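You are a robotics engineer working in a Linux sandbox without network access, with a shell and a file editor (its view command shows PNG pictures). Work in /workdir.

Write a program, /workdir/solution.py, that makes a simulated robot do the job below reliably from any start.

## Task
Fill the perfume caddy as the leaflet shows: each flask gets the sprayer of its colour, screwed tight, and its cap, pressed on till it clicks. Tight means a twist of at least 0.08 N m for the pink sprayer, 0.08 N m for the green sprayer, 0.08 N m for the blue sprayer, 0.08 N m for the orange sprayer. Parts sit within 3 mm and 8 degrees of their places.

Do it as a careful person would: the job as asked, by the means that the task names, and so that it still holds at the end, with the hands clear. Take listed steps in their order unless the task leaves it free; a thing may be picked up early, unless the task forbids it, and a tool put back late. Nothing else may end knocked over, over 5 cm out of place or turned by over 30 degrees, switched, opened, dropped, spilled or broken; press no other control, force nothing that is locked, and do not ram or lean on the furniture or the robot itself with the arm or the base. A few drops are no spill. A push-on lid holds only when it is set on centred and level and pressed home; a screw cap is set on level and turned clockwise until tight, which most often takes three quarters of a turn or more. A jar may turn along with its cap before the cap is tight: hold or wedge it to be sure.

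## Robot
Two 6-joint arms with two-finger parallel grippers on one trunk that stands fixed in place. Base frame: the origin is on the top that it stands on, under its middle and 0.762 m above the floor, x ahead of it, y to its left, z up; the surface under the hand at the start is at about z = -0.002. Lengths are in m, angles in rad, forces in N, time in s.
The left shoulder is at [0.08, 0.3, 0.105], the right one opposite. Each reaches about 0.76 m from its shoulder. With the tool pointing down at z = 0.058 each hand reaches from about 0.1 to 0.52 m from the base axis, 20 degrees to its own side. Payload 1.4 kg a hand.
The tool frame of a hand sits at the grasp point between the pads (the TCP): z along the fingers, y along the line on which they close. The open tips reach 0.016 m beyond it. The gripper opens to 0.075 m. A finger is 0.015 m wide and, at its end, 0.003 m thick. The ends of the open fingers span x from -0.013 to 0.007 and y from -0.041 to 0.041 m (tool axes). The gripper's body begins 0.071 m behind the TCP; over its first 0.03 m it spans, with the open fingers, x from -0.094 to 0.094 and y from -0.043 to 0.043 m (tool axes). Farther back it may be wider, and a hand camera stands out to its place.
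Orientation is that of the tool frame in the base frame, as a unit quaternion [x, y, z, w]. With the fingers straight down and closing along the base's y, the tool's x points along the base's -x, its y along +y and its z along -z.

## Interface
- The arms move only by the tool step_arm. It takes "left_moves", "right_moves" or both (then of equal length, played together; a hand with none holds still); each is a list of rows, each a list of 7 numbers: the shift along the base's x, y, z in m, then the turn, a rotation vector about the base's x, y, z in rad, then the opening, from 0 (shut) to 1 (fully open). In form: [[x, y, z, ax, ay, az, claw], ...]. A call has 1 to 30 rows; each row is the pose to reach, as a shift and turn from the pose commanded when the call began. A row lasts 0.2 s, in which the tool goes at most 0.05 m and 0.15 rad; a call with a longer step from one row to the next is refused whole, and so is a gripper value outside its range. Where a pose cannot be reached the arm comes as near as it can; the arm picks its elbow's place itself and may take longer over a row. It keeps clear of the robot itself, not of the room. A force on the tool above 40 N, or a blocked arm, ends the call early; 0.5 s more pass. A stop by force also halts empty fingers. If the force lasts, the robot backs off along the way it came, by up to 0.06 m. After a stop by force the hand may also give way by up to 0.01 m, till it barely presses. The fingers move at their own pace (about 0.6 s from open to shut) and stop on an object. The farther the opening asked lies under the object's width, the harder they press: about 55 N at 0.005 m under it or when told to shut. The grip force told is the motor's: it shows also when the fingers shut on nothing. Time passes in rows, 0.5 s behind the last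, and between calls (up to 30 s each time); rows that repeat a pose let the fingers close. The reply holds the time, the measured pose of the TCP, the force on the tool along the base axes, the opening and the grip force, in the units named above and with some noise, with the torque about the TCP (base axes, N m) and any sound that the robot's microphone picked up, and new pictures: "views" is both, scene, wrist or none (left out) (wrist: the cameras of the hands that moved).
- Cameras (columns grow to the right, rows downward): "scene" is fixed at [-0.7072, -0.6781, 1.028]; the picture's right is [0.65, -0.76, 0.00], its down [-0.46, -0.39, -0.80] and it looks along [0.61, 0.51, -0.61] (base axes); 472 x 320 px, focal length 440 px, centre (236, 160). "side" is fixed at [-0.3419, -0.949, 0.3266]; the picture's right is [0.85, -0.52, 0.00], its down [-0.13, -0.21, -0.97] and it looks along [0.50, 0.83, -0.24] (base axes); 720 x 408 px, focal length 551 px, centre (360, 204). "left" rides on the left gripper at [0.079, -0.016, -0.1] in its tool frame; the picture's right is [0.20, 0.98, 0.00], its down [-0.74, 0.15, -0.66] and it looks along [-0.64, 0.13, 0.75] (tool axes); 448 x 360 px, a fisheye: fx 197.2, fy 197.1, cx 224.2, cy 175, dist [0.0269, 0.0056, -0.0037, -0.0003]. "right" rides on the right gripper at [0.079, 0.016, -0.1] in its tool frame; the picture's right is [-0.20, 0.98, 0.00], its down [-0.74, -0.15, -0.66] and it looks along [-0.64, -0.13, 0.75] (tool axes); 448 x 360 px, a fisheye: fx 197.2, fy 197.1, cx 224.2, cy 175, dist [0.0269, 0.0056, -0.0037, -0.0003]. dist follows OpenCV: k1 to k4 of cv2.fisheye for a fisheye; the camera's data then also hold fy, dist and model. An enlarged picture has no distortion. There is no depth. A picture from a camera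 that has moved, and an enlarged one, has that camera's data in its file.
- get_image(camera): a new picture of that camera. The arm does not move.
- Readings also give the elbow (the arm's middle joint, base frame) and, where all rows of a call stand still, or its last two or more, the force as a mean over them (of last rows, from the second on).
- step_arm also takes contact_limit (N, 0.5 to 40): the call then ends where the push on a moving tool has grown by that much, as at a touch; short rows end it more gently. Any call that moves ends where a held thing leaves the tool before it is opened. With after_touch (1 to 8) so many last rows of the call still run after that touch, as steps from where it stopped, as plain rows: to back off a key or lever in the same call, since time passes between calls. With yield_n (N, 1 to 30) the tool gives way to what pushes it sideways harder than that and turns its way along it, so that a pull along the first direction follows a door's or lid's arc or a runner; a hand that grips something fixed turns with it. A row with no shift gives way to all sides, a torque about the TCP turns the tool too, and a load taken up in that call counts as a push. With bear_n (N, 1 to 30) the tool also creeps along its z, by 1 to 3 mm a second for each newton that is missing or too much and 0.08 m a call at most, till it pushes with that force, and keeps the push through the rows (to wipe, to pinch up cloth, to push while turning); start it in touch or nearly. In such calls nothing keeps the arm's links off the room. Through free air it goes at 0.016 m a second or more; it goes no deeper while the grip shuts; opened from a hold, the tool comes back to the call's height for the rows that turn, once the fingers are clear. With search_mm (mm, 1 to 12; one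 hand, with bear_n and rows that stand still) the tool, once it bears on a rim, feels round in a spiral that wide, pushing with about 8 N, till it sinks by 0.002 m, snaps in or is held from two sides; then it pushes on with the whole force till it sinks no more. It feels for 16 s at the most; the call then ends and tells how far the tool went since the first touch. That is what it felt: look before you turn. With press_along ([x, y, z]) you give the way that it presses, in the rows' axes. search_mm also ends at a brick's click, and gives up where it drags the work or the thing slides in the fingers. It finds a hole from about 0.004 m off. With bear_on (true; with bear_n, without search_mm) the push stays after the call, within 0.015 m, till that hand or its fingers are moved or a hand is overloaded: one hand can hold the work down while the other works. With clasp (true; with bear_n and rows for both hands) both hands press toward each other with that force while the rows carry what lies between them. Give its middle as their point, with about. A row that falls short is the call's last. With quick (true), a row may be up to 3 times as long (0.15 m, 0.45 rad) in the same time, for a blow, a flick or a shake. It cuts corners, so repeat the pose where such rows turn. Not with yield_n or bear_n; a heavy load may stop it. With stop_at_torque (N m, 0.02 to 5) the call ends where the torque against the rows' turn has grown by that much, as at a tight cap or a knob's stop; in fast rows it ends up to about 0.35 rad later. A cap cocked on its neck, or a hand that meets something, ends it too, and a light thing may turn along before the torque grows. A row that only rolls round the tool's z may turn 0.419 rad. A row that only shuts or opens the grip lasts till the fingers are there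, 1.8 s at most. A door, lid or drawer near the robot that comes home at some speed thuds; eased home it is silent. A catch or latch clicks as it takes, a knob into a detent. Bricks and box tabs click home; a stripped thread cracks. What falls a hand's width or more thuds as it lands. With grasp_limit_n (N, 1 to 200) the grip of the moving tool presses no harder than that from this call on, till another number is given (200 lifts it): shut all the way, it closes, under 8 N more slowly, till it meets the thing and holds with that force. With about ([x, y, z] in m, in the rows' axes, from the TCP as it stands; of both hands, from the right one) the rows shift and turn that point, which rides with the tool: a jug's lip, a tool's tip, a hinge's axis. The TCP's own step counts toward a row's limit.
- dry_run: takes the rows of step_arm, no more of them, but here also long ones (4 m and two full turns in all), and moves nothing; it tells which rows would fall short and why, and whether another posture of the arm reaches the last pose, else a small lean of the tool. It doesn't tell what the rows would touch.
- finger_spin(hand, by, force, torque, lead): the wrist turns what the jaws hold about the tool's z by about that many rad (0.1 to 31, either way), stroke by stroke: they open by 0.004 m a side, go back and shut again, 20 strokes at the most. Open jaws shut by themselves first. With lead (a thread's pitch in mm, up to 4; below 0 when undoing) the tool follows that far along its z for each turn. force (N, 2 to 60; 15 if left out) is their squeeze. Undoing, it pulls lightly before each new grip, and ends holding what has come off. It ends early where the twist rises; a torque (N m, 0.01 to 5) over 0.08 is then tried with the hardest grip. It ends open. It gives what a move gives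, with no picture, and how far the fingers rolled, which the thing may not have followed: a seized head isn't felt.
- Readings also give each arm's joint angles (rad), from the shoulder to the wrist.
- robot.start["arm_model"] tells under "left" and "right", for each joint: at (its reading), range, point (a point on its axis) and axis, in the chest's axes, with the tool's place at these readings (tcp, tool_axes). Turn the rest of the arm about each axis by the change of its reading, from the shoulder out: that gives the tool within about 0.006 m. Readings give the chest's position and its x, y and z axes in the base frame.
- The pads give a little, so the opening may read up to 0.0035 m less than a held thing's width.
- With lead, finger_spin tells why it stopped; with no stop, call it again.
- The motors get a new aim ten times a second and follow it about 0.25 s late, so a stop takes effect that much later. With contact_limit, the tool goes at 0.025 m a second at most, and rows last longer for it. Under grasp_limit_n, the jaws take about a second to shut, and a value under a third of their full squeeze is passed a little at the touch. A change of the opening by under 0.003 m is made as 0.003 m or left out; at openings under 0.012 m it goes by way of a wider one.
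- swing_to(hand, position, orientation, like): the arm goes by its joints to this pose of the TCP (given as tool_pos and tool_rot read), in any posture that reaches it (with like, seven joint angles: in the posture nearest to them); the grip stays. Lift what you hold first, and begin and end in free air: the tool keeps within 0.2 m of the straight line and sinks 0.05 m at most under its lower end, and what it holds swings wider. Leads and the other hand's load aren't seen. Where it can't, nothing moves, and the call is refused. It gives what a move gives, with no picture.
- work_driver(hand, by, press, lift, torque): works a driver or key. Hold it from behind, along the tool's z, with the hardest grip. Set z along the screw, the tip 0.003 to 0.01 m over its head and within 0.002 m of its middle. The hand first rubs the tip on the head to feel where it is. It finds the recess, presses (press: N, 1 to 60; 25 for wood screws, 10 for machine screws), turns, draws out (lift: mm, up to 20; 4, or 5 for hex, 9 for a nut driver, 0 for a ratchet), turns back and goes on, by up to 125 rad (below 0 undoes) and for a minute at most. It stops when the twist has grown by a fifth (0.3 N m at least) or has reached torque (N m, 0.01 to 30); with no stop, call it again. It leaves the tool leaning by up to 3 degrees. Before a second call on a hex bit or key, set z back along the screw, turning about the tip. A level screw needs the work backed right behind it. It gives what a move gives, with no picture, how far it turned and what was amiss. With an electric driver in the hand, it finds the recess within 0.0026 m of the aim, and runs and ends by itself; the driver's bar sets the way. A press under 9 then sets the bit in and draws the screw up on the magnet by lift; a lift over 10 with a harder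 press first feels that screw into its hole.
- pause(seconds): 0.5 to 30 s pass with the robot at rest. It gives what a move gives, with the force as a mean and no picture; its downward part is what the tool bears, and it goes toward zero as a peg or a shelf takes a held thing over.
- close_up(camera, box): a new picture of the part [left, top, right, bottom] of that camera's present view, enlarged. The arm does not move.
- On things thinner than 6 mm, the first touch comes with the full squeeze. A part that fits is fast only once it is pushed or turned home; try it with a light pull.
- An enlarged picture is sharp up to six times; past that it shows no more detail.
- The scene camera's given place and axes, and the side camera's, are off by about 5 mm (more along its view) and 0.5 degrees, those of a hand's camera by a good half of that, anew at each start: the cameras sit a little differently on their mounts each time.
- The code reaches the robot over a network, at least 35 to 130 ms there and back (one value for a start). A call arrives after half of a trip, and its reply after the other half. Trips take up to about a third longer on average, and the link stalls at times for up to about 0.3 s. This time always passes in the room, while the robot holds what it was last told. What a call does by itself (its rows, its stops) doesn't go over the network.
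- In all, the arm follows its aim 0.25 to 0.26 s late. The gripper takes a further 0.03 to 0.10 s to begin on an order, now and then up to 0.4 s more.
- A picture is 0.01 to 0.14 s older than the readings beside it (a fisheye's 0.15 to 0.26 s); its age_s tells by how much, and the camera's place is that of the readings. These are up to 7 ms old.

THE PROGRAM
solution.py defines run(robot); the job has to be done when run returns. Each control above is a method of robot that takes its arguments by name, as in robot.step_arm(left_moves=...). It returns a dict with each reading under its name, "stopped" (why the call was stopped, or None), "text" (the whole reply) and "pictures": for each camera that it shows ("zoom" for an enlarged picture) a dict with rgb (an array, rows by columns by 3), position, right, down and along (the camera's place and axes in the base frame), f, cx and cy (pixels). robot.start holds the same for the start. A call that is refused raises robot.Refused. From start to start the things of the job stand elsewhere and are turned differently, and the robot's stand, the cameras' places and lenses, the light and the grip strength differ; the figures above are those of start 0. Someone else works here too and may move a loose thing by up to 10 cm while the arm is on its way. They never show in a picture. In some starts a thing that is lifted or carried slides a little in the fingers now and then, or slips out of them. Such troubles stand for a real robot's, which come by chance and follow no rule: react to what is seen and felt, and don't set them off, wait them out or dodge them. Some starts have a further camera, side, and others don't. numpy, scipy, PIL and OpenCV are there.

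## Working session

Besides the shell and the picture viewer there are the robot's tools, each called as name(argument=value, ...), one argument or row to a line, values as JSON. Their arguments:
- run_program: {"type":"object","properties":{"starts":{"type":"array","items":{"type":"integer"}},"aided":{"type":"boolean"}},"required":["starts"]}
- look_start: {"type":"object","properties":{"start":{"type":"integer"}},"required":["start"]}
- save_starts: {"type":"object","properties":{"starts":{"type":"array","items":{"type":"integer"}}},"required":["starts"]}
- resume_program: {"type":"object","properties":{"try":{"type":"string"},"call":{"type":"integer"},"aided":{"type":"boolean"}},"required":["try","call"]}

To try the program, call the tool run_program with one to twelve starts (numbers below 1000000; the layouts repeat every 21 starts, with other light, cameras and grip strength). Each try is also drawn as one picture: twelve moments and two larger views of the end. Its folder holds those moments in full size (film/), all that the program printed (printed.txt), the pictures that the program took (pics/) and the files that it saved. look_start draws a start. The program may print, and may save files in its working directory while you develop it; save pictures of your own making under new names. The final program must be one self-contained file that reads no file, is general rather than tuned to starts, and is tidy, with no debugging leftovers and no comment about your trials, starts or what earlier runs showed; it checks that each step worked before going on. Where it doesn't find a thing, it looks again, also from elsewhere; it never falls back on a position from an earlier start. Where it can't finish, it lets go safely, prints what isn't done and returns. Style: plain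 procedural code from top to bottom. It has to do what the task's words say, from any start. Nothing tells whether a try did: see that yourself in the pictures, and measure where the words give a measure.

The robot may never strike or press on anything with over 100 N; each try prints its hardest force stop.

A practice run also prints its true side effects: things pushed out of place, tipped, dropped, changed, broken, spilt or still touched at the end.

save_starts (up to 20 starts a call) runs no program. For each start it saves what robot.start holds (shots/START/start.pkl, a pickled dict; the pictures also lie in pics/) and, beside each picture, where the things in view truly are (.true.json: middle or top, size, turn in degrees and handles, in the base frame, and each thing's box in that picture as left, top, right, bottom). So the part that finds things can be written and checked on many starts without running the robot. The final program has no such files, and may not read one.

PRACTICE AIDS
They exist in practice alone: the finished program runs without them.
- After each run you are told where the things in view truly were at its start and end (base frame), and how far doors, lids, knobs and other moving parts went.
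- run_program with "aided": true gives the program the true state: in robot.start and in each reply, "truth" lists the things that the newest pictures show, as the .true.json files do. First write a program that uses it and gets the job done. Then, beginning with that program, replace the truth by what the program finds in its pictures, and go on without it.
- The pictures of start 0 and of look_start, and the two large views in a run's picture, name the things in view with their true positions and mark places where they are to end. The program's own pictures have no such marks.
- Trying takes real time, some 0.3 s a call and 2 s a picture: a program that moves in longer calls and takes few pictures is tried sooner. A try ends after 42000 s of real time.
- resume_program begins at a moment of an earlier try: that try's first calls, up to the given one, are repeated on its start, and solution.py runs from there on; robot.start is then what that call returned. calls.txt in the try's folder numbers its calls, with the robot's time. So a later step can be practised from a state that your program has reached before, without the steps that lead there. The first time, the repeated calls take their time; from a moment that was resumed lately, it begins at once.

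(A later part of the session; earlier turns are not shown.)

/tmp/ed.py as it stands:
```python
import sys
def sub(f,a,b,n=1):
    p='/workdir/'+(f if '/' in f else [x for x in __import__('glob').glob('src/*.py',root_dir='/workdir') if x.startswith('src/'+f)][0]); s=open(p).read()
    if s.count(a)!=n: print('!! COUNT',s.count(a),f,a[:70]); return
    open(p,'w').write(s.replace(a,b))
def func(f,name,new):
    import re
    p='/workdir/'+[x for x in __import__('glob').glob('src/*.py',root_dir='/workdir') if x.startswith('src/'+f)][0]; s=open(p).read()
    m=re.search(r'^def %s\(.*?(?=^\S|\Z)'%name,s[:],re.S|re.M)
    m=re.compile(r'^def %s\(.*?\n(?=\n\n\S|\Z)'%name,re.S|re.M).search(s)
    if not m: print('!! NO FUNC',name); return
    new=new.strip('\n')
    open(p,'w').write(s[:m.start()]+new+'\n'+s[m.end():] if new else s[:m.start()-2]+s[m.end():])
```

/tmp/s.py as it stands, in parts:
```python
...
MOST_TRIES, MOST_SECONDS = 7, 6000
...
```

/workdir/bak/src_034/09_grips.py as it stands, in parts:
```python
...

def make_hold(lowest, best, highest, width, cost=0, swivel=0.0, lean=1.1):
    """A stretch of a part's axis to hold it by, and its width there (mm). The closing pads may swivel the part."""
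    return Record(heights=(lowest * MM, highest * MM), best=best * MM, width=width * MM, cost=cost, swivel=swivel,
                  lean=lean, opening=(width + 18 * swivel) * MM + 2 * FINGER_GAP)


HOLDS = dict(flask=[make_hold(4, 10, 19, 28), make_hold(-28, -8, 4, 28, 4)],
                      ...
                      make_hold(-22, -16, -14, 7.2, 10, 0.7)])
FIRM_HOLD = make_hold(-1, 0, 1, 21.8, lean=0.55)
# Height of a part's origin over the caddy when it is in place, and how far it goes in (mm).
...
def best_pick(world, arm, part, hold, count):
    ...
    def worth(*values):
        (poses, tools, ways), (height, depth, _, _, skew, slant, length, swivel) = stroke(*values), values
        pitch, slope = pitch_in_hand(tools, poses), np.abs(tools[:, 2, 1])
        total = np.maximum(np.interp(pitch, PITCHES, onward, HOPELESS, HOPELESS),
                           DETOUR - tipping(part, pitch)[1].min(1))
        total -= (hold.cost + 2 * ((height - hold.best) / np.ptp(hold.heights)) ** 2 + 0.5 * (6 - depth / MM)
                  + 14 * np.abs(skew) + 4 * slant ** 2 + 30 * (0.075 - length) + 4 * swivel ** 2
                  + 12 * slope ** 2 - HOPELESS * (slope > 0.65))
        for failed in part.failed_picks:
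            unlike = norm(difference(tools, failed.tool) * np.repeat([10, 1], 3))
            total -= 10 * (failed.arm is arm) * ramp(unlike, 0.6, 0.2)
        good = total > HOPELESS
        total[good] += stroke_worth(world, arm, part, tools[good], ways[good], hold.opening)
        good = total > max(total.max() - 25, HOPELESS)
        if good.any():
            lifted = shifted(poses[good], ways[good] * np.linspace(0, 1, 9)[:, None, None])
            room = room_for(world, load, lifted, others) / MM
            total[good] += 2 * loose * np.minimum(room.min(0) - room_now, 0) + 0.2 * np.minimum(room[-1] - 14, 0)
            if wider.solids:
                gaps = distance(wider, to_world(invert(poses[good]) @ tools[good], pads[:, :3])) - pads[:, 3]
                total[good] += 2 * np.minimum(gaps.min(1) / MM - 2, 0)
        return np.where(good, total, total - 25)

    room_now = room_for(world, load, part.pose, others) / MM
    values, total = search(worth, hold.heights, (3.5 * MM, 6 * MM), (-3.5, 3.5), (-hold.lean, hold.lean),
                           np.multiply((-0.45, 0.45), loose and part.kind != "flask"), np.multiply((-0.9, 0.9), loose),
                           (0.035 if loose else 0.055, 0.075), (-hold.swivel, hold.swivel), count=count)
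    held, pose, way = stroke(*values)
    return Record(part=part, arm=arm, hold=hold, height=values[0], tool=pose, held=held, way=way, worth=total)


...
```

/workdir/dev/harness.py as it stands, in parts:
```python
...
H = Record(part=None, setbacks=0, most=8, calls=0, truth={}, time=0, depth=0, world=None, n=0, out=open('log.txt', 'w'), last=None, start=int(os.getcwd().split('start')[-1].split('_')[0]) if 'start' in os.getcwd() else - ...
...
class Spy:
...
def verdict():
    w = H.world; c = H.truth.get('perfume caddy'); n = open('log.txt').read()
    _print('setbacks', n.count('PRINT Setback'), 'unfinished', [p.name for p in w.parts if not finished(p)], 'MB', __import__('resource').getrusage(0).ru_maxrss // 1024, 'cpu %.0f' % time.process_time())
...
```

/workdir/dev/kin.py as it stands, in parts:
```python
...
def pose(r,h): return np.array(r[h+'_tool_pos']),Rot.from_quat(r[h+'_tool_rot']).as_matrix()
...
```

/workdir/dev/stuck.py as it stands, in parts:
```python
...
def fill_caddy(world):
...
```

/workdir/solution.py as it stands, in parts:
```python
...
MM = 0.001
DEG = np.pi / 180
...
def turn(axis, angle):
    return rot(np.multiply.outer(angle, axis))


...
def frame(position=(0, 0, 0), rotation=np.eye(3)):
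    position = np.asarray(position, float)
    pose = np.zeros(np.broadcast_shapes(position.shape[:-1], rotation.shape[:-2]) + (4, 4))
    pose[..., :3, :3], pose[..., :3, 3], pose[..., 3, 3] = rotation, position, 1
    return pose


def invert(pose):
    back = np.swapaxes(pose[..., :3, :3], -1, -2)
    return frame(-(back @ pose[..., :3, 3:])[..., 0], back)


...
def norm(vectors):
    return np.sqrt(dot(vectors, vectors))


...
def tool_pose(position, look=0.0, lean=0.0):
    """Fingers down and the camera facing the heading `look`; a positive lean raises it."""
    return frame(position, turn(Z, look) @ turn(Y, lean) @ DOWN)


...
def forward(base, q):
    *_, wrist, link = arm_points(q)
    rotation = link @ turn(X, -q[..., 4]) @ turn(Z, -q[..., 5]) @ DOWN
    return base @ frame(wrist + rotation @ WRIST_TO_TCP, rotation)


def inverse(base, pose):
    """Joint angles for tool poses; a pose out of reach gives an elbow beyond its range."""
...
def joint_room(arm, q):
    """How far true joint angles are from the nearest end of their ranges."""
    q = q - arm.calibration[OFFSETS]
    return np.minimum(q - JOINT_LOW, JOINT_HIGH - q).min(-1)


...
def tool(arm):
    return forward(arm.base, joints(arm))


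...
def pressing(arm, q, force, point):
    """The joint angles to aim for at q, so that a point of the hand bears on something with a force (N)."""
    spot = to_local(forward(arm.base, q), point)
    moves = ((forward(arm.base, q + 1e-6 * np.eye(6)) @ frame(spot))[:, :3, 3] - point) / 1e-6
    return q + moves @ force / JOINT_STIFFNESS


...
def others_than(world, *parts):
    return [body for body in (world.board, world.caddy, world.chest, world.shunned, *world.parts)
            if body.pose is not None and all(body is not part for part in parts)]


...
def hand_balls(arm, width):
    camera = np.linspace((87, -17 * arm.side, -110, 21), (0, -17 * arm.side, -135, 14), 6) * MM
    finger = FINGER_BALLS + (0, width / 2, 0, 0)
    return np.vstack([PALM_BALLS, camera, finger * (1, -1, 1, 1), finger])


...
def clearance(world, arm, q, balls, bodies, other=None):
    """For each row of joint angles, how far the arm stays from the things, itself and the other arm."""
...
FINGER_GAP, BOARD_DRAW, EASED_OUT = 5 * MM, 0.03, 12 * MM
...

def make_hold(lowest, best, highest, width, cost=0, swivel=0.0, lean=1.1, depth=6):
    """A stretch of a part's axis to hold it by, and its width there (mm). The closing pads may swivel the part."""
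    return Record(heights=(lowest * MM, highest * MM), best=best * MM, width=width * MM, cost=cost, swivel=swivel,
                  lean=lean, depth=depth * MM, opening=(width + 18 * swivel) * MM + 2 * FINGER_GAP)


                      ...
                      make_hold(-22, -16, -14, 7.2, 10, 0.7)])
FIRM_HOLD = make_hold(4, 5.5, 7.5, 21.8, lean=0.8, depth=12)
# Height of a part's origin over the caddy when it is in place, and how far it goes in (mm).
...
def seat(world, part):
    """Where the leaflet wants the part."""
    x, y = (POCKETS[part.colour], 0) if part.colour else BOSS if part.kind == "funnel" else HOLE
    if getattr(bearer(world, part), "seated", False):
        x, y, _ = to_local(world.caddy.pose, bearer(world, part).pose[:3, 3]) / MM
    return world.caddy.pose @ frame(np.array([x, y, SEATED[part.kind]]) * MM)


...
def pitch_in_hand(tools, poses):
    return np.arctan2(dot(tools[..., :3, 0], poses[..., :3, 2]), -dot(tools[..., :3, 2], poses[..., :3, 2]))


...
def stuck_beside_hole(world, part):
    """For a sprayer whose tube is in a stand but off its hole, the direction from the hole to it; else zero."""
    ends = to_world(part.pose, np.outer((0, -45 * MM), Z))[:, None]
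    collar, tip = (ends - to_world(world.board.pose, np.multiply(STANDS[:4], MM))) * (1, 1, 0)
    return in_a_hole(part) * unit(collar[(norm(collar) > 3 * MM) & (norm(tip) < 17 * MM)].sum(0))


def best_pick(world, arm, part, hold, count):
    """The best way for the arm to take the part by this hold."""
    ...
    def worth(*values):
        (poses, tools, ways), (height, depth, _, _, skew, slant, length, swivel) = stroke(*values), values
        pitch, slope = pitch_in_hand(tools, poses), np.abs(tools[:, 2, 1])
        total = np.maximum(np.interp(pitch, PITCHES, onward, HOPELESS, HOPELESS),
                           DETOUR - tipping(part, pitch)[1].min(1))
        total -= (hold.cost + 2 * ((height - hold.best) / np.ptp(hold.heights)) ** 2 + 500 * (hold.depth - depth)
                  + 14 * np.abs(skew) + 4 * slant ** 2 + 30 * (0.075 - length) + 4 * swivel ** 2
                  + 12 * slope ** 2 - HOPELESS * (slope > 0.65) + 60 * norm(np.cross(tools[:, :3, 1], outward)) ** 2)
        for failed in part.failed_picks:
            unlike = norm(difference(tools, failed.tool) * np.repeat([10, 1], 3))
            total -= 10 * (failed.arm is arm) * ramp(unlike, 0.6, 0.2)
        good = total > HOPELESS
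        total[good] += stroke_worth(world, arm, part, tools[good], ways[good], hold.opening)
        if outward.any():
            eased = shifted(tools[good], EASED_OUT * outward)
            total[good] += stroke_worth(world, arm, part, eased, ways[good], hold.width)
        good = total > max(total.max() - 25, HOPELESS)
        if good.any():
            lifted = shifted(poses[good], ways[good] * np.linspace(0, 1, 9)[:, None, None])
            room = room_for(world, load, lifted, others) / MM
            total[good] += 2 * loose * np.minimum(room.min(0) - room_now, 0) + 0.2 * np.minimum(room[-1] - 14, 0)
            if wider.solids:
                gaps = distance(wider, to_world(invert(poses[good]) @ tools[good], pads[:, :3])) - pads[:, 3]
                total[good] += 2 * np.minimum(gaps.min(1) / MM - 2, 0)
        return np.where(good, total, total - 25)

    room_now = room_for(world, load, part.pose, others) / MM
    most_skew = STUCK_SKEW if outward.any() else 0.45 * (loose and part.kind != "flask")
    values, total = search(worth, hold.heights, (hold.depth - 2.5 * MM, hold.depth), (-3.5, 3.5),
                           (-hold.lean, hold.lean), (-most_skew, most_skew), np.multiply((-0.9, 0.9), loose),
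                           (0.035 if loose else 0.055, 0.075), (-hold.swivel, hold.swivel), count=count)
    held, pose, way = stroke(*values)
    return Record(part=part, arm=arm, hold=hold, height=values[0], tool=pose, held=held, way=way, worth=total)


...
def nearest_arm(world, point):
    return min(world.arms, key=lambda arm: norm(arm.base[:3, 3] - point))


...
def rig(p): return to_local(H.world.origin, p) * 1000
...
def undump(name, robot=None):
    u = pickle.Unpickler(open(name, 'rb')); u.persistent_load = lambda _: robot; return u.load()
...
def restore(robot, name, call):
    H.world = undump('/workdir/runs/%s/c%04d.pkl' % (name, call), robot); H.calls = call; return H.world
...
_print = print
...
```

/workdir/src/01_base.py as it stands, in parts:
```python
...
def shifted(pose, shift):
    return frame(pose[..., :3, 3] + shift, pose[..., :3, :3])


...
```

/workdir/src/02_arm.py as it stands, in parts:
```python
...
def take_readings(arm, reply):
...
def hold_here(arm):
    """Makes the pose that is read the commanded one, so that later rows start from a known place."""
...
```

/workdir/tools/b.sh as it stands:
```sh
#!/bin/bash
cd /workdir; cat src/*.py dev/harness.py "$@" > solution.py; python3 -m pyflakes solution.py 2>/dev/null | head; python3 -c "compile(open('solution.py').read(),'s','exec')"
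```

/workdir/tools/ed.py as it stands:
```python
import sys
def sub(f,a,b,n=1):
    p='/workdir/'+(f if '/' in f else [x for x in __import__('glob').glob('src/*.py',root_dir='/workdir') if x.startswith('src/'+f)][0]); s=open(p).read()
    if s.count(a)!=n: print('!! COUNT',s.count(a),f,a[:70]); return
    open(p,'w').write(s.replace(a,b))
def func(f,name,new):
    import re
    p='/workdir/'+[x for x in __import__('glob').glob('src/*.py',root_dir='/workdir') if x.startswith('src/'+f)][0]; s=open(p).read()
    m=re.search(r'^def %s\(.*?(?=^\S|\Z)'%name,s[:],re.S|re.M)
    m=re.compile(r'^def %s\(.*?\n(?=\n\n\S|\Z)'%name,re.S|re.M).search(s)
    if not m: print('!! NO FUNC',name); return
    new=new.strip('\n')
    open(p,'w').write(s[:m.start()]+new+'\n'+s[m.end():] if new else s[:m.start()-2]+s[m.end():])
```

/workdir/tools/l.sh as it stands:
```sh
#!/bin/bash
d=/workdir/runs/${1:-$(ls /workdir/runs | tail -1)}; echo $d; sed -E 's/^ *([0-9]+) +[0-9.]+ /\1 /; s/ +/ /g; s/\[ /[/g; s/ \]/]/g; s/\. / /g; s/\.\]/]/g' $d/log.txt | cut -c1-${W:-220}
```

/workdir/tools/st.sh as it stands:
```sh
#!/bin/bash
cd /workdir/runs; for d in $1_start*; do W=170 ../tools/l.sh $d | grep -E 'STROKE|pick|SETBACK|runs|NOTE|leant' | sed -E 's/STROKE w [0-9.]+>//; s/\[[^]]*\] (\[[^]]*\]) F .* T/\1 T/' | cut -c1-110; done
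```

```bash
cd /workdir && W=150 tools/l.sh 042_start27 | awk '$1>=191 && $1<=234' | head -40; grep -l "cleared the way" runs/*/log.txt; grep -h "MOVED dropper" runs/03[1-3]*/log.txt | cut -c1-150
```

```text
191 look right trim [0.1 -0.4 -0][-0 0 -0] 0.68
191 inspect blue sprayer True 0.55 [-109.6 114.2 30.9] tilt 4.1 head 91 mid [-110 113.1 14.9] TRUE@191 [-108.4 114.5 14.5] tilt 3 yaw 175.0
191 pick right worth -62 w22 h7 tilt 35 slope 1 pitch 39 way [0.9 1.1 56.8]
191 path right 2 0.3s
194 path left 3 1.6s
200 look left trim [0.9 1.2 1.1][-0.1 -0.1 0.1] 0.66
201 straight l [-37 100.2 22.8] miss [-0.6 0.2 -4.5][0.4 0.4 0.1] F [4.8 -8.4 2.9] w 42.1
202 press [-3 -0 -0] F [3.5 -3.3 1.1] [2.2 0.1 -4.7][0.3 0.5 0.1]
203 press [-3 -0 -0] F [3.6 -0.7 -0.7] [3 -3.3 -5.6][-0.2 0.6 -0.5]
204 press [-4 -0.1 -0] F [9.9 -7.6 0.4] [3.1 -3.7 -5.2][-0.5 -0 -0.4]
205 press [-5 -0.1 -0] F [8.8 -2.8 0.7] [3 -3.5 -5.7][-0.4 -0.2 -0.5]
206 press [-6 -0.1 -0] F [8.3 -1.8 0.1] [3 -3.2 -6][-0.3 -0.1 -0.5]
207 press [-7 -0.1 -0] F [8.1 1.1 -0.4] [3.1 -3.7 -5.8][-0.3 -0.3 -0.5]
208 press [-8 -0.1 -0] F [9 -0.4 0.6] [3.1 -4 -5.9][-0.4 -0.3 -0.6]
209 press [-9 -0.1 -0] F [4.7 7.2 0.2] [3.1 -3.9 -6][-0.4 -0.3 -0.6]
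210 press [-10 -0.1 -0] F [8.5 4.4 0.4] [3.1 -4.3 -6.5][-0.4 -0.2 -0.7]
211 press [-11 -0.2 -0] F [14 -5.3 0.4] [3.1 -4.5 -6.6][-0.4 -0.2 -0.7]
212 MOVED pink flask since 211 [-459 75.4 5.5] tilt 0 -> TRUE@212 [-454.2 61.3 5.5] tilt 0 yaw 22.0
212 MOVED green flask since 211 [-318.8 16.4 5.5] tilt 0 -> TRUE@212 [-316 0.4 5.5] tilt 0 yaw -124.0
212 MOVED blue flask since 211 [226.7 117.9 5.5] tilt 0 -> TRUE@212 [231.3 90.8 5.5] tilt 0 yaw -145.0
212 MOVED orange flask since 211 [228 -73.2 5.5] tilt 0 -> TRUE@212 [229.6 -100.2 5.5] tilt 0 yaw 4.0
212 MOVED funnel since 211 [159.9 134.8 -10.5] tilt 0 -> TRUE@212 [165.5 108.7 -10.5] tilt 0 yaw 110.0
212 MOVED dropper since 211 [165 -73.3 -1.5] tilt 0 -> TRUE@212 [174.1 -139.4 -10.5] tilt 115 yaw 29.0
212 MOVED pink sprayer since 211 [-463.8 15.4 -17.5] tilt 90 -> TRUE@212 [-460 1.4 -17.5] tilt 90 yaw -82.0
212 MOVED pink cap since 211 [-390.3 -18.6 -14.5] tilt 0 -> TRUE@212 [-387.5 -34.6 -14.5] tilt 0 yaw 35.0
212 MOVED green sprayer since 211 [-316 -72.6 -17.5] tilt 90 -> TRUE@212 [-315.3 -89.6 -17.5] tilt 90 yaw 23.0
212 MOVED green cap since 211 [-455.1 139.3 -14.5] tilt 0 -> TRUE@212 [-449.3 125.2 -14.5] tilt 0 yaw 175.0
212 MOVED blue sprayer since 211 [-108.4 113.5 14.5] tilt 3 -> TRUE@212 [-102.7 92.4 14.5] tilt 3 yaw 174.0
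212 MOVED blue cap since 211 [209.7 -23.9 -14.5] tilt 0 -> TRUE@212 [212.3 -50.9 -14.5] tilt 0 yaw -172.0
212 MOVED orange sprayer since 211 [-82.9 77.2 -17.5] tilt 90 -> TRUE@212 [-79.2 56.1 -17.5] tilt 90 yaw -18.0
212 MOVED orange cap since 211 [252.4 25.5 -14.5] tilt 0 -> TRUE@212 [255 -2.5 -14.5] tilt 0 yaw 141.0
212 MOVED purple work board since 211 [-90.7 20.3 -6.5] tilt 0 -> TRUE@212 [-88 -0.8 -6.5] tilt 0 yaw -91.0
212 MOVED perfume caddy since 211 [1 -0 -10.5] tilt 0 -> TRUE@212 [3.7 -23.1 -10.5] tilt 0 yaw -91.0
213 MOVED dropper since 212 [174.1 -139.4 -10.5] tilt 115 -> TRUE@213 [154 -146.1 -25.5] tilt 93 yaw -75.0
213 straight l [-37 69.4 22.8] miss [5.4 -5.1 -4.8][-0.5 -0.5 -0.8] F [6.1 -10 0.1] w 28.1
215 straight l [-37 69.4 52.8] miss [1.5 0.6 -1.5][0 0.1 0] F [-0.6 2.5 -1.5] w 38.0
215 path left 2 1.1s
217 path right 2 0.3s
228 path right 2 0.4s
234 NOTE check_rig [-23.3 -3.8 0][-0 0 -0.9] [-23.3 -3.8 0][-0 0 -0.9] TRUE@234 [3.7 -23.1 -10.5] tilt 0 yaw -91.0
runs/032_start19/log.txt
runs/032_start8/log.txt
runs/037_start48/log.txt
runs/041_start27/log.txt
runs/042_start27/log.txt
 850 1286.5     MOVED dropper since 849 [-64.7 143.5  -1.5] tilt 0 -> TRUE@850 [-65.9 164.6 -11.5] tilt 38 yaw 28.0
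 658 1020.0     MOVED dropper since 657 [ 3.4 77.5 -1.5] tilt 0 -> TRUE@658 [ 3.  69.4 -1.5] tilt 0 yaw -176.0
 660 1022.7     MOVED dropper since 659 [ 3.  69.4 -1.5] tilt 0 -> TRUE@660 [ 0.7 59.2 -1.5] tilt 0 yaw -175.0
```

```bash
cd /workdir && cat > /tmp/e.py <<'EOF'
exec(open('/workdir/tools/ed.py').read())
func('09', 'make_hold', '''
def make_hold(lowest, best, highest, width, cost=0, swivel=0.0, lean=1.1):
    """A stretch of a part's axis to hold it by, and its width there (mm). The closing pads may swivel the part."""
    return Record(heights=(lowest * MM, highest * MM), best=best * MM, width=width * MM, cost=cost, swivel=swivel,
                  lean=lean, opening=(width + 18 * swivel) * MM + 2 * FINGER_GAP)
''')
sub('09', "FIRM_HOLD = make_hold(4, 5.5, 7.5, 21.8, lean=0.8, depth=12)", "FIRM_HOLD = make_hold(-1, 0, 1, 21.8, lean=0.55)")
sub('09', "+ 500 * (hold.depth - depth)", "+ 0.5 * (6 - depth / MM)")
sub('09', """(hold.depth - 2.5 * MM, hold.depth), (-3.5, 3.5),
                           (-hold.lean, hold.lean), (-most_skew""", """(3.5 * MM, 6 * MM), (-3.5, 3.5), (-hold.lean, hold.lean),
                           (-most_skew""")
sub('09', "STUCK_SKEW if", "0.1 if")
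EOF
python3 /tmp/e.py; sed -i '/^STUCK_SKEW/d' dev/stuck.py; tools/b.sh dev/stuck.py; cat > dev/plan7.py <<'EOF'
import os; os.chdir('/tmp')
exec(open('/workdir/solution.py').read())
for s,tilt in ((27,0),(48,0),(69,3),(90,5)):
    w=restore(None,'037_start%d'%s,134); p=w.parts[6]; p.pose=w.origin@frame(np.array([-109.5,113.3+tilt/2,31])*MM,turn(X,-tilt*DEG))
    for q in w.parts[:6]: q.pose=seat(w,q); q.seated=True
    out=stuck_beside_hole(w,p)
    for arm in w.arms:
        k=best_pick(w,arm,p,FIRM_HOLD,1500)
        def P(f,a): return pressing(arm,inverse(arm.base,p.pose@frame(rotation=turn(Z,a))@invert(p.pose)@k.tool),f*out,p.pose[:3,3])
        def c(f): return clearance(w,arm,np.array([P(f,-.15),P(f,.15)]),hand_balls(arm,.022),others_than(w,p)).min()*1e3
        _print(s,arm.name,'worth %.0f h %.1f pitch %.0f slope %.0f radial %.0f'%(k.worth,k.height*1e3,pitch_in_hand(k.tool,p.pose)/DEG,k.tool[2,1]/DEG,np.arcsin(norm(np.cross(k.tool[:3,1],out)))/DEG),np.array([c(f) for f in (0,1,2,3)]), rig((forward(arm.base,P(2,0))@invert(k.tool)@p.pose)[:3,3])-rig(p.pose[:3,3]))
EOF
python3 dev/plan7.py
```

```text
27 left worth -18 h -0.4 pitch -31 slope 6 radial 16 [ 0.9  3.1  1.3 -4.1] [ 3.9 13.6  5.8]
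27 right worth -11 h 0.3 pitch -26 slope -6 radial 7 [ 2.6  4.1  0.7 -3.7] [ 2.8 13.4  4. ]
48 left worth -45 h 0.9 pitch -32 slope 5 radial 17 [ 2.9  5.  -0.1 -4.8] [ 3.8 13.8  5.8]
48 right worth -11 h 0.6 pitch -27 slope -6 radial 7 [ 2.4  3.8  0.7 -3.7] [ 2.9 13.4  3.9]
69 left worth -27 h 0.3 pitch -32 slope 3 radial 24 [ 3.   4.6  0.2 -4.6] [ 3.3 13.9  5.8]
69 right worth -16 h 0.7 pitch -32 slope -3 radial 3 [ 3.4  3.3 -1.1 -3.5] [ 2.5 14.   4.1]
90 left worth -50 h 0.4 pitch -33 slope 1 radial 26 [ 3.3 -1.1 -4.3 -6.2] [ 3.  13.9  5.6]
90 right worth -61 h 0.4 pitch 30 slope -2 radial 59 [1.2 2.9 4.5 6.2] [1.6 8.  4. ]
```

```bash
cd /workdir && python3 - <<'EOF'
exec(open('/workdir/tools/ed.py').read())
sub('09', "most_skew = 0.1 if", "most_skew = 0.1 + norm(part.pose[:2, 2]) if")
EOF
tools/b.sh dev/stuck.py; awk 'length>120' src/*.py; python3 dev/plan7.py | grep right
```

```text
27 right worth -11 h 0.3 pitch -26 slope -6 radial 7 [ 2.6  4.1  0.7 -3.7] [ 2.8 13.4  4. ]
48 right worth -11 h 0.6 pitch -27 slope -6 radial 7 [ 2.4  3.8  0.7 -3.7] [ 2.9 13.4  3.9]
69 right worth -12 h 0.8 pitch -27 slope -6 radial 6 [ 3.1  4.6  0.6 -3.4] [ 2.3 13.7  4.3]
90 right worth -13 h 0.5 pitch -31 slope -6 radial 6 [ 2.5  4.2  1.6 -1. ] [ 2.3 13.8  4.6]
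```

run_program(
  starts=[6,27,48,69],
  aided=true,
)

```text
start 6: the program ran to its end; ended at 204 s after 186 calls; force stops 0; side effects: sc pump blue is still touched; picture: runs/043_start6/film.png
truly, at the start (base frame, m): pink scent flask middle [0.377, 0.31, 0.033], turned 24.0 degrees; green scent flask middle [0.32, 0.169, 0.033], turned -123.0 degrees; blue scent flask middle [0.43, -0.375, 0.033], turned -144.0 degrees; orange scent flask middle [0.239, -0.379, 0.033], turned 5.0 degrees; little funnel middle [0.445, -0.308, 0.017], turned 111.0 degrees; dropper middle [0.238, -0.316, 0.025], turned -179.0 degrees; pink sprayer middle [0.317, 0.314, 0.009], turned -81.0 degrees; pink flask cap middle [0.284, 0.24, 0.012], turned 36.0 degrees; green sprayer middle [0.231, 0.165, 0.009], turned 24.0 degrees; green flask cap middle [0.441, 0.307, 0.012], turned 177.0 degrees; blue sprayer middle [0.42, -0.04, 0.042], turned 175.0 degrees; blue flask cap middle [0.288, -0.36, 0.012], turned -171.0 degrees; orange sprayer middle [0.385, -0.066, 0.009], turned -17.0 degrees; orange flask cap middle [0.337, -0.402, 0.012], turned 142.0 degrees; nail polish cap middle [0.513, 0.253, 0.038], turned -93.0 degrees; nail polish bottle middle [0.513, 0.253, 0.016], turned -93.0 degrees
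truly, at the end (base frame, m): pink scent flask middle [0.379, 0.308, 0.033], turned 23.0 degrees; green scent flask middle [0.322, 0.168, 0.033], turned -123.0 degrees; blue scent flask middle [0.43, -0.376, 0.033], turned -145.0 degrees; orange scent flask middle [0.239, -0.38, 0.033], turned 5.0 degrees; little funnel middle [0.446, -0.309, 0.017], turned 111.0 degrees; dropper middle [0.238, -0.317, 0.025], turned -179.0 degrees; pink sprayer middle [0.319, 0.312, 0.009], turned -81.0 degrees; pink flask cap middle [0.286, 0.239, 0.012], turned 36.0 degrees; green sprayer middle [0.233, 0.164, 0.009], turned 24.0 degrees; green flask cap middle [0.443, 0.305, 0.012], turned 176.0 degrees; blue sprayer middle [0.233, -0.212, 0.103], turned 121.0 degrees; blue flask cap middle [0.288, -0.361, 0.012], turned -171.0 degrees; orange sprayer middle [0.386, -0.067, 0.009], turned -17.0 degrees; orange flask cap middle [0.337, -0.403, 0.012], turned 142.0 degrees; perfume caddy middle [0.309, -0.152, 0.016], turned -90.0 degrees; purple work board middle [0.328, -0.06, 0.021], turned -90.0 degrees
truly, parts that move: upper vanity chest drawer slides from 0 (shut) to 150 (open) mm: 0 at the start, 0 to 0 on the way, 0 at the end
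ABORT FREE
setbacks 0 unfinished ['pink flask', 'green flask', 'blue flask', 'orange flask', 'pink sprayer', 'green sprayer', 'blue sprayer', 'orange sprayer', 'pink cap', 'green cap', 'blue cap', 'orange cap', 'funnel', 'dropper'] MB 271 cpu 58

start 27: the program ran to its end; ended at 231 s after 193 calls; force stops 0; side effects: sc pump blue is still touched; picture: runs/043_start27/film.png
truly, at the start (base frame, m): pink scent flask middle [0.377, 0.31, 0.032], turned 24.0 degrees; green scent flask middle [0.32, 0.169, 0.032], turned -123.0 degrees; blue scent flask middle [0.43, -0.375, 0.032], turned -144.0 degrees; orange scent flask middle [0.239, -0.379, 0.032], turned 5.0 degrees; little funnel middle [0.445, -0.308, 0.016], turned 111.0 degrees; dropper middle [0.238, -0.316, 0.025], turned -179.0 degrees; pink sprayer middle [0.317, 0.314, 0.009], turned -81.0 degrees; pink flask cap middle [0.284, 0.24, 0.012], turned 36.0 degrees; green sprayer middle [0.231, 0.165, 0.009], turned 24.0 degrees; green flask cap middle [0.441, 0.307, 0.012], turned 177.0 degrees; blue sprayer middle [0.42, -0.04, 0.041], turned 175.0 degrees; blue flask cap middle [0.288, -0.36, 0.012], turned -171.0 degrees; orange sprayer middle [0.385, -0.066, 0.009], turned -17.0 degrees; orange flask cap middle [0.337, -0.402, 0.012], turned 142.0 degrees; nail polish cap middle [0.513, 0.253, 0.037], turned -93.0 degrees; nail polish bottle middle [0.513, 0.253, 0.015], turned -93.0 degrees
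truly, at the end (base frame, m): pink scent flask middle [0.379, 0.308, 0.032], turned 23.0 degrees; green scent flask middle [0.322, 0.168, 0.032], turned -123.0 degrees; blue scent flask middle [0.43, -0.376, 0.032], turned -144.0 degrees; orange scent flask middle [0.239, -0.38, 0.032], turned 5.0 degrees; little funnel middle [0.446, -0.309, 0.016], turned 111.0 degrees; dropper middle [0.238, -0.318, 0.025], turned -179.0 degrees; pink sprayer middle [0.318, 0.312, 0.009], turned -81.0 degrees; pink flask cap middle [0.285, 0.239, 0.012], turned 36.0 degrees; green sprayer middle [0.233, 0.164, 0.009], turned 24.0 degrees; green flask cap middle [0.443, 0.306, 0.012], turned 176.0 degrees; blue sprayer middle [0.261, -0.237, 0.084], turned 174.0 degrees; blue flask cap middle [0.288, -0.361, 0.012], turned -171.0 degrees; orange sprayer middle [0.385, -0.067, 0.009], turned -17.0 degrees; orange flask cap middle [0.337, -0.403, 0.012], turned 142.0 degrees; perfume caddy middle [0.309, -0.153, 0.016], turned -90.0 degrees; purple work board middle [0.328, -0.06, 0.02], turned -90.0 degrees
truly, parts that move: upper vanity chest drawer slides from 0 (shut) to 150 (open) mm: 0 at the start, 0 to 0 on the way, 0 at the end
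ABORT FREE
setbacks 0 unfinished ['pink flask', 'green flask', 'blue flask', 'orange flask', 'pink sprayer', 'green sprayer', 'blue sprayer', 'orange sprayer', 'pink cap', 'green cap', 'blue cap', 'orange cap', 'funnel', 'dropper'] MB 270 cpu 59

start 48: the program ran to its end; ended at 227 s after 192 calls; force stops 0; side effects: sc pump blue is still touched; picture: runs/043_start48/film.png
truly, at the start (base frame, m): pink scent flask middle [0.377, 0.31, 0.04], turned 24.0 degrees; green scent flask middle [0.32, 0.169, 0.04], turned -123.0 degrees; blue scent flask middle [0.43, -0.375, 0.04], turned -144.0 degrees; orange scent flask middle [0.239, -0.379, 0.04], turned 5.0 degrees; little funnel middle [0.445, -0.308, 0.024], turned 111.0 degrees; dropper middle [0.238, -0.316, 0.032], turned -179.0 degrees; pink sprayer middle [0.317, 0.314, 0.016], turned -81.0 degrees; pink flask cap middle [0.284, 0.24, 0.019], turned 36.0 degrees; green sprayer middle [0.231, 0.165, 0.016], turned 24.0 degrees; green flask cap middle [0.441, 0.307, 0.019], turned 177.0 degrees; blue sprayer middle [0.42, -0.04, 0.049], turned 175.0 degrees; blue flask cap middle [0.288, -0.36, 0.019], turned -171.0 degrees; orange sprayer middle [0.385, -0.066, 0.016], turned -17.0 degrees; orange flask cap middle [0.337, -0.402, 0.019], turned 142.0 degrees; lipstick stand middle [0.557, -0.257, 0.015], turned 90.0 degrees; perfume caddy middle [0.308, -0.151, 0.023], turned -90.0 degrees
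truly, at the end (base frame, m): pink scent flask middle [0.38, 0.307, 0.04], turned 23.0 degrees; green scent flask middle [0.323, 0.167, 0.04], turned -123.0 degrees; blue scent flask middle [0.43, -0.378, 0.04], turned -145.0 degrees; orange scent flask middle [0.239, -0.381, 0.04], turned 5.0 degrees; little funnel middle [0.446, -0.31, 0.024], turned 110.0 degrees; dropper middle [0.238, -0.317, 0.032], turned -179.0 degrees; pink sprayer middle [0.32, 0.311, 0.016], turned -81.0 degrees; pink flask cap middle [0.287, 0.238, 0.019], turned 36.0 degrees; green sprayer middle [0.234, 0.164, 0.016], turned 24.0 degrees; green flask cap middle [0.444, 0.304, 0.019], turned 176.0 degrees; blue sprayer middle [0.242, -0.211, 0.098], turned 178.0 degrees; blue flask cap middle [0.288, -0.362, 0.019], turned -171.0 degrees; orange sprayer middle [0.386, -0.068, 0.016], turned -17.0 degrees; orange flask cap middle [0.337, -0.403, 0.019], turned 142.0 degrees; perfume caddy middle [0.309, -0.153, 0.023], turned -90.0 degrees; purple work board middle [0.329, -0.06, 0.028], turned -90.0 degrees
truly, parts that move: upper vanity chest drawer slides from 0 (shut) to 150 (open) mm: 0 at the start, 0 to 0 on the way, 0 at the end
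ABORT FREE
setbacks 0 unfinished ['pink flask', 'green flask', 'blue flask', 'orange flask', 'pink sprayer', 'green sprayer', 'blue sprayer', 'orange sprayer', 'pink cap', 'green cap', 'blue cap', 'orange cap', 'funnel', 'dropper'] MB 279 cpu 60

start 69: the program ran to its end; ended at 263 s after 232 calls; force stops 0; side effects: sc pump blue is still touched; picture: runs/043_start69/film.png
truly, at the start (base frame, m): pink scent flask middle [0.377, 0.31, 0.03], turned 24.0 degrees; green scent flask middle [0.32, 0.169, 0.03], turned -123.0 degrees; blue scent flask middle [0.43, -0.375, 0.03], turned -144.0 degrees; orange scent flask middle [0.239, -0.379, 0.03], turned 5.0 degrees; little funnel middle [0.445, -0.308, 0.014], turned 111.0 degrees; dropper middle [0.238, -0.316, 0.023], turned -179.0 degrees; pink sprayer middle [0.317, 0.314, 0.007], turned -81.0 degrees; pink flask cap middle [0.284, 0.24, 0.01], turned 36.0 degrees; green sprayer middle [0.231, 0.165, 0.007], turned 24.0 degrees; green flask cap middle [0.441, 0.307, 0.01], turned 177.0 degrees; blue sprayer middle [0.42, -0.04, 0.039], turned 175.0 degrees; blue flask cap middle [0.288, -0.36, 0.01], turned -171.0 degrees; orange sprayer middle [0.385, -0.066, 0.007], turned -17.0 degrees; orange flask cap middle [0.337, -0.402, 0.01], turned 142.0 degrees; nail polish cap middle [0.513, 0.253, 0.035], turned -93.0 degrees; nail polish bottle middle [0.513, 0.253, 0.013], turned -93.0 degrees
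truly, at the end (base frame, m): pink scent flask middle [0.378, 0.309, 0.03], turned 23.0 degrees; green scent flask middle [0.321, 0.169, 0.03], turned -123.0 degrees; blue scent flask middle [0.43, -0.375, 0.03], turned -144.0 degrees; orange scent flask middle [0.24, -0.379, 0.03], turned 5.0 degrees; little funnel middle [0.446, -0.308, 0.014], turned 111.0 degrees; dropper middle [0.238, -0.316, 0.023], turned -179.0 degrees; pink sprayer middle [0.318, 0.313, 0.007], turned -81.0 degrees; pink flask cap middle [0.285, 0.24, 0.01], turned 36.0 degrees; green sprayer middle [0.232, 0.165, 0.007], turned 24.0 degrees; green flask cap middle [0.442, 0.307, 0.01], turned 176.0 degrees; blue sprayer middle [0.291, -0.233, 0.127], turned 144.0 degrees; blue flask cap middle [0.288, -0.36, 0.01], turned -171.0 degrees; orange sprayer middle [0.386, -0.066, 0.007], turned -17.0 degrees; orange flask cap middle [0.338, -0.402, 0.01], turned 142.0 degrees; perfume caddy middle [0.309, -0.151, 0.014], turned -90.0 degrees; checked cloth middle [0.32, 0.48, -0.006], its own corners [[0.219, 0.367, -0.006], [0.425, 0.371, -0.006], [0.417, 0.585, -0.004], [0.209, 0.578, -0.007]], 98% lying open
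truly, parts that move: upper vanity chest drawer slides from 0 (shut) to 150 (open) mm: 0 at the start, 0 to 0 on the way, 0 at the end
ABORT FREE
setbacks 1 unfinished ['pink flask', 'green flask', 'blue flask', 'orange flask', 'pink sprayer', 'green sprayer', 'blue sprayer', 'orange sprayer', 'pink cap', 'green cap', 'blue cap', 'orange cap', 'funnel', 'dropper'] MB 270 cpu 69
```

```bash
cd /workdir && tools/st.sh 043
```

```text
/workdir/runs/043_start27
144 pick right worth -11 w22 h0 tilt 29 slope -5 pitch -29 way [-5.8 1.3 74.8]
160 20.3 [-109.2 117.4 29.9] T [-110 115 14] 5 178.0 o [-84 78] 
165 20.3 [-109 117.9 29.9] T [-109 116 14] 5 178.0 o [-84 78] 
170 20.8 [-106.6 118.1 30.3] T [-108 117 16] 5 175.0 o [-84 79] 
193 NOTE check_rig [0 0 0][0 0 0] [0 0 0][0 0 0] TRUE@193 [2 1 -10.5] tilt 0 yaw -90.0
/workdir/runs/043_start48
144 pick right worth -11 w22 h1 tilt 27 slope -5 pitch -26 way [-5.9 1.1 65.7]
159 20.6 [-110.1 117.4 30.8] T [-109 115 16] 5 178.0 o [-85 78] 
164 20.4 [-110.5 119.1 31.2] T [-108 116 16] 6 179.0 o [-84 79] 
169 20.6 [-108.2 118.4 31.2] T [-107 116 16] 6 178.0 o [-83 79] 
192 NOTE check_rig [2.2 -1.8 0][-0 0 -0.4] [2.2 -1.8 0][-0 0 -0.4] TRUE@192 [2 1 -10.5] tilt 0 yaw -90.0
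/workdir/runs/043_start6
144 pick right worth -10 w22 h1 tilt 25 slope -5 pitch -25 way [-6.3 1.4 72.3]
157 20.4 [-110.2 117.3 31.2] T [-110 115 16] 5 176.0 o [-84 78] 
162 20.4 [-110.7 118.4 31.6] T [-109 116 16] 5 176.0 o [-84 78] 
167 20.4 [-110.6 122.6 33] T [-107 120 16] 7 176.0 o [-83 79] 
186 NOTE check_rig [0 0 0][0 0 0] [0 0 0][0 0 0] TRUE@186 [1 1 -10.5] tilt 0 yaw -90.0
/workdir/runs/043_start69
144 pick right worth -10 w22 h0 tilt 25 slope -5 pitch -26 way [-6.2 1.3 70.8]
158 0.0 [-97.2 112.7 28.6] T [-109 114 14] 5 175.0 o [-85 78] stopped in row 4 (right hand): the held thing le
161 SETBACK in work_loose : the blue sprayer is stuck
177 NOTE check_rig [0 0 0][0 0 0] [0 0 0][0 0 0] TRUE@177 [0 0 -10.5] tilt 0 yaw -90.0
186 pick right worth -9 w22 h1 tilt 24 slope -6 pitch -23 way [-7 1.2 68.1]
202 20.7 [-109.4 115.6 32] T [-109 114 16] 7 -163.0 o [-85 78] 
207 20.7 [-109.9 115.3 31.2] T [-109 114 16] 6 -163.0 o [-85 78] 
212 20.4 [-105.3 126.5 34.6] T [-111 129 20] 11 -164.0 o [-84 79] 
232 NOTE check_rig [0 0 0][0 0 0] [0 0 0][0 0 0] TRUE@232 [0 1 -10.5] tilt 0 yaw -90.0
```

```bash
cd /workdir
tail -3 runs/036_start48/calls.txt; cat > dev/e13.py <<'EOF'


def run(robot):
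    robot = Spy(robot); w = restore(robot, '037_start48', 134); H.most = 4
    for arm in w.arms:
        take_readings(arm, robot.start); arm.opening = arm.width; hold_here(arm)
    for p in w.parts:
        if p.name not in ('blue sprayer', 'blue cap', 'orange cap'):
            p.pose = seat(w, p); p.seated = p.delivered = True; p.fast = True
    w.parts[7].fast = w.parts[7].seated = False; w.parts[7].pose = shifted(w.parts[7].pose, -6 * MM * Z)
    w.in_doubt = True; H.time = 0
    global MOST_SECONDS; MOST_SECONDS = 1e9
    note = Spy.note
    def note2(s, rep): note(s, rep); H.time = 0
    Spy.note = note2
    try: fill_caddy(w)
    except Abort as e: _print('ABORT', e)
    verdict()
EOF
tools/b.sh dev/e13.py
```

```text
3504 4163.2 s step_arm
3505 4163.3 s get_image
3506 4163.4 s close_up
```

resume_program(
  try="036_start48",
  call=3504,
  aided=true,
)

```text
start 48: the program ran to its end; ended at 4406 s after 196 calls; force stops 0; side effects: none; picture: runs/044_start48/film.png
truly, at the start (base frame, m): pink scent flask middle [0.377, 0.31, 0.04], turned 24.0 degrees; green scent flask middle [0.32, 0.169, 0.04], turned -123.0 degrees; blue scent flask middle [0.43, -0.375, 0.04], turned -144.0 degrees; orange scent flask middle [0.239, -0.379, 0.04], turned 5.0 degrees; little funnel middle [0.445, -0.308, 0.024], turned 111.0 degrees; dropper middle [0.238, -0.316, 0.032], turned -179.0 degrees; pink sprayer middle [0.317, 0.314, 0.016], turned -81.0 degrees; pink flask cap middle [0.284, 0.24, 0.019], turned 36.0 degrees; green sprayer middle [0.231, 0.165, 0.016], turned 24.0 degrees; green flask cap middle [0.441, 0.307, 0.019], turned 177.0 degrees; blue sprayer middle [0.42, -0.04, 0.049], turned 175.0 degrees; blue flask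 cap middle [0.288, -0.36, 0.019], turned -171.0 degrees; orange sprayer middle [0.385, -0.066, 0.016], turned -17.0 degrees; orange flask cap middle [0.337, -0.402, 0.019], turned 142.0 degrees; lipstick stand middle [0.557, -0.257, 0.015], turned 90.0 degrees; perfume caddy middle [0.308, -0.151, 0.023], turned -90.0 degrees
truly, at the end (base frame, m): pink scent flask middle [0.312, -0.042, 0.046], turned -92.0 degrees; green scent flask middle [0.312, -0.102, 0.046], turned 177.0 degrees; blue scent flask middle [0.311, -0.162, 0.046], turned 0.0 degrees; orange scent flask middle [0.312, -0.222, 0.046], turned 0.0 degrees; little funnel middle [0.291, -0.279, 0.052], turned 177.0 degrees; dropper middle [0.337, -0.281, 0.039], turned -92.0 degrees; pink sprayer middle [0.312, -0.042, 0.062], turned -85.0 degrees; pink flask cap middle [0.312, -0.042, 0.1], turned 88.0 degrees; green sprayer middle [0.312, -0.102, 0.062], turned -115.0 degrees; green flask cap middle [0.312, -0.102, 0.1], turned -159.0 degrees; blue sprayer middle [0.311, -0.162, 0.068], turned -165.0 degrees; blue flask cap middle [0.338, -0.348, 0.019], turned 173.0 degrees; orange sprayer middle [0.312, -0.222, 0.062], turned -132.0 degrees; orange flask cap middle [0.337, -0.41, 0.019], turned 142.0 degrees; perfume caddy middle [0.312, -0.16, 0.023], turned -90.0 degrees; purple work board middle [0.357, -0.075, 0.028], turned -92.0 degrees
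truly, parts that move: upper vanity chest drawer slides from 0 (shut) to 150 (open) mm: 0 at the start, 0 to 0 on the way, 0 at the end; lower vanity chest drawer slides from 0 (shut) to 150 (open) mm: 0 at the start, 0 to 0 on the way, 0 at the end
ABORT setbacks
setbacks 5 unfinished ['blue sprayer', 'orange sprayer', 'blue cap', 'orange cap'] MB 184 cpu 37
```

```bash
cd /workdir; W=170 tools/l.sh 044_start48 | grep -E 'NOTE|inspect|SETBACK|CRASH|ABORT|DONE|pick|!!' | head -60
```

```text
135 !! swing_to None 
136 !! swing_to None 
153 NOTE check_rig [26 -16.1 0][-0 -0 -2.1] [3.4 -9.3 0][0 -0 -0.9] TRUE@153 [9.1 3.9 -10.5] tilt 0 yaw -90.0
168 inspect blue sprayer True 0.35 [-91.2 134.6 29.9] tilt 12.2 head 69 mid [-92.5 131.5 14.3] TRUE@168 [-91.2 135.2 14.5] tilt 0 yaw -168.0
168 pick right worth -10 w13 h17 tilt 22 slope 1 pitch 34 way [0.4 0.8 57.2]
227 inspect blue sprayer True 0.51 [11.6 2.5 50.4] tilt 0.6 head 82 mid [11.6 2.4 34.4] TRUE@227 [11 2.9 34.5] tilt 0 yaw -165.0
227 SETBACK in screw : no room to turn the blue sprayer
244 NOTE check_rig [26 -16.1 0][-0 -0 -2.1] [3.4 -9.3 0][0 -0 -0.9] TRUE@244 [9.1 3.9 -10.5] tilt 0 yaw -90.0
254 inspect blue sprayer True 0.51 [11.5 2.5 50.5] tilt 0.5 head 92 mid [11.6 2.4 34.5] TRUE@254 [11 2.9 34.5] tilt 0 yaw -165.0
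254 SETBACK in screw : no room to turn the blue sprayer
270 NOTE check_rig [26 -16.1 0][-0 -0 -2.1] [3.4 -9.3 0][0 -0 -0.9] TRUE@270 [9.1 3.9 -10.5] tilt 0 yaw -90.0
278 inspect blue sprayer True 0.51 [11.8 2.5 50.5] tilt 0.3 head 94 mid [11.9 2.5 34.5] TRUE@278 [11 2.9 34.5] tilt 0 yaw -165.0
278 SETBACK in screw : no room to turn the blue sprayer
295 NOTE check_rig [26 -16.1 0][-0 -0 -2.1] [3.4 -9.3 0][0 -0 -0.9] TRUE@295 [9.1 3.9 -10.5] tilt 0 yaw -90.0
304 inspect blue sprayer True 0.52 [11.4 2.6 50.4] tilt 0.6 head 89 mid [11.4 2.5 34.4] TRUE@304 [11 2.9 34.5] tilt 0 yaw -165.0
304 SETBACK in screw : no room to turn the blue sprayer
321 NOTE check_rig [26 -16.1 0][-0 -0 -2.1] [3.4 -9.3 0][0 -0 -0.9] TRUE@321 [9.1 3.9 -10.5] tilt 0 yaw -90.0
330 inspect blue sprayer True 0.50 [12 2.4 50.6] tilt 0.6 head 84 mid [12.1 2.5 34.6] TRUE@330 [11 2.9 34.5] tilt 0 yaw -165.0
330 SETBACK in screw : no room to turn the blue sprayer
```

```bash
cd /workdir; ls runs/044_start48 | head -20; cat > dev/plan8.py <<'EOF'
import os,glob; os.chdir('/tmp')
exec(open('/workdir/solution.py').read())
n=sorted(glob.glob('/workdir/runs/044_start48/c0*.pkl'))[1]
w=undump(n); H.world=w; s=w.parts[6]; arm=nearest_arm(w,s.pose[:3,3]); f=np.arange(170,-170,-10)*DEG; top=s.pose[:3,3]+12*MM*Z
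q=inverse(arm.base,tool_pose(top,f)); _print(arm.name,(f/DEG).round())
_print('joint',(joint_room(arm,q)*10).round())
_print('all',(clearance(w,arm,q,hand_balls(arm,.031),others_than(w,s))*1e3).round())
_print('none',(clearance(w,arm,q,hand_balls(arm,.031),[])*1e3).round())
for o in others_than(w,s):
    c=clearance(w,arm,q,hand_balls(arm,.031),[o])*1e3
    if (c[joint_room(arm,q)>.12]<5).any(): _print(o.name,rig(o.pose[:3,3]),c.round())
EOF
python3 dev/plan8.py
```

```text
c0136.pkl
c0227.pkl
c0254.pkl
c0278.pkl
c0304.pkl
calls.txt
film
film.png
log.txt
pics
printed.txt
solution.py
v0168_insp_blue_sprayer.jpg
v0174_hover_blue_sprayer.jpg
v0191_grip_blue_sprayer.jpg
v0203_grip_blue_sprayer.jpg
v0227_insp_blue_sprayer.jpg
v0254_insp_blue_sprayer.jpg
v0278_insp_blue_sprayer.jpg
v0304_insp_blue_sprayer.jpg
right [ 170.  160.  150.  140.  130.  120.  110.  100.   90.   80.   70.   60.   50.   40.   30.   20.   10.    0.  -10.  -20.  -30.  -40.  -50.  -60.  -70.  -80.  -90. -100. -110. -120. -130. -140. -150.
 -160.]
joint [ -3.  -1.   1.   3.   3.   3.   3.   3.   2.   2.   2.   2.   2.   2.   2.   2.   2.   2.   2.   2.   2.   2.   3.   3.   3.   3.   1.  -1.  -3.  -5.  -7.  -9. -11.  -9.]
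all [-50.   1.   3.   4.   2.   0.   1.   4.   6.   5.   2.  -0.   1.   1.   0.   0.   0.   1.   1.   1.   2.   4.   5.   7.   8.   7.   6.   4. -50. -50. -50. -50. -50. -50.]
none [-50.  20.  20.  20.  20.  20.  20.  20.  20.  20.  20.  20.  20.  20.  20.  20.  20.  20.  20.  20.  20.  20.  20.  20.  20.  20.  20.  20. -50. -50. -50. -50. -50. -50.]
shunned [0. 0. 0.] [-50.   1.   3.   4.   5.   7.   8.   8.   6.   5.   3.   2.   1.   1.   0.   0.   0.   1.   1.   1.   2.   4.   5.   7.   8.   7.   6.   4. -50. -50. -50. -50. -50. -50.]
green cap [-47.6   4.2  67.2] [-50.  15.  11.   6.   2.   0.   1.   4.  10.   5.   2.  -0.   2.   5.  10.  15.  17.  18.  18.  20.  20.  20.  20.  20.  20.  20.  20.  20. -50. -50. -50. -50. -50. -50.]
```

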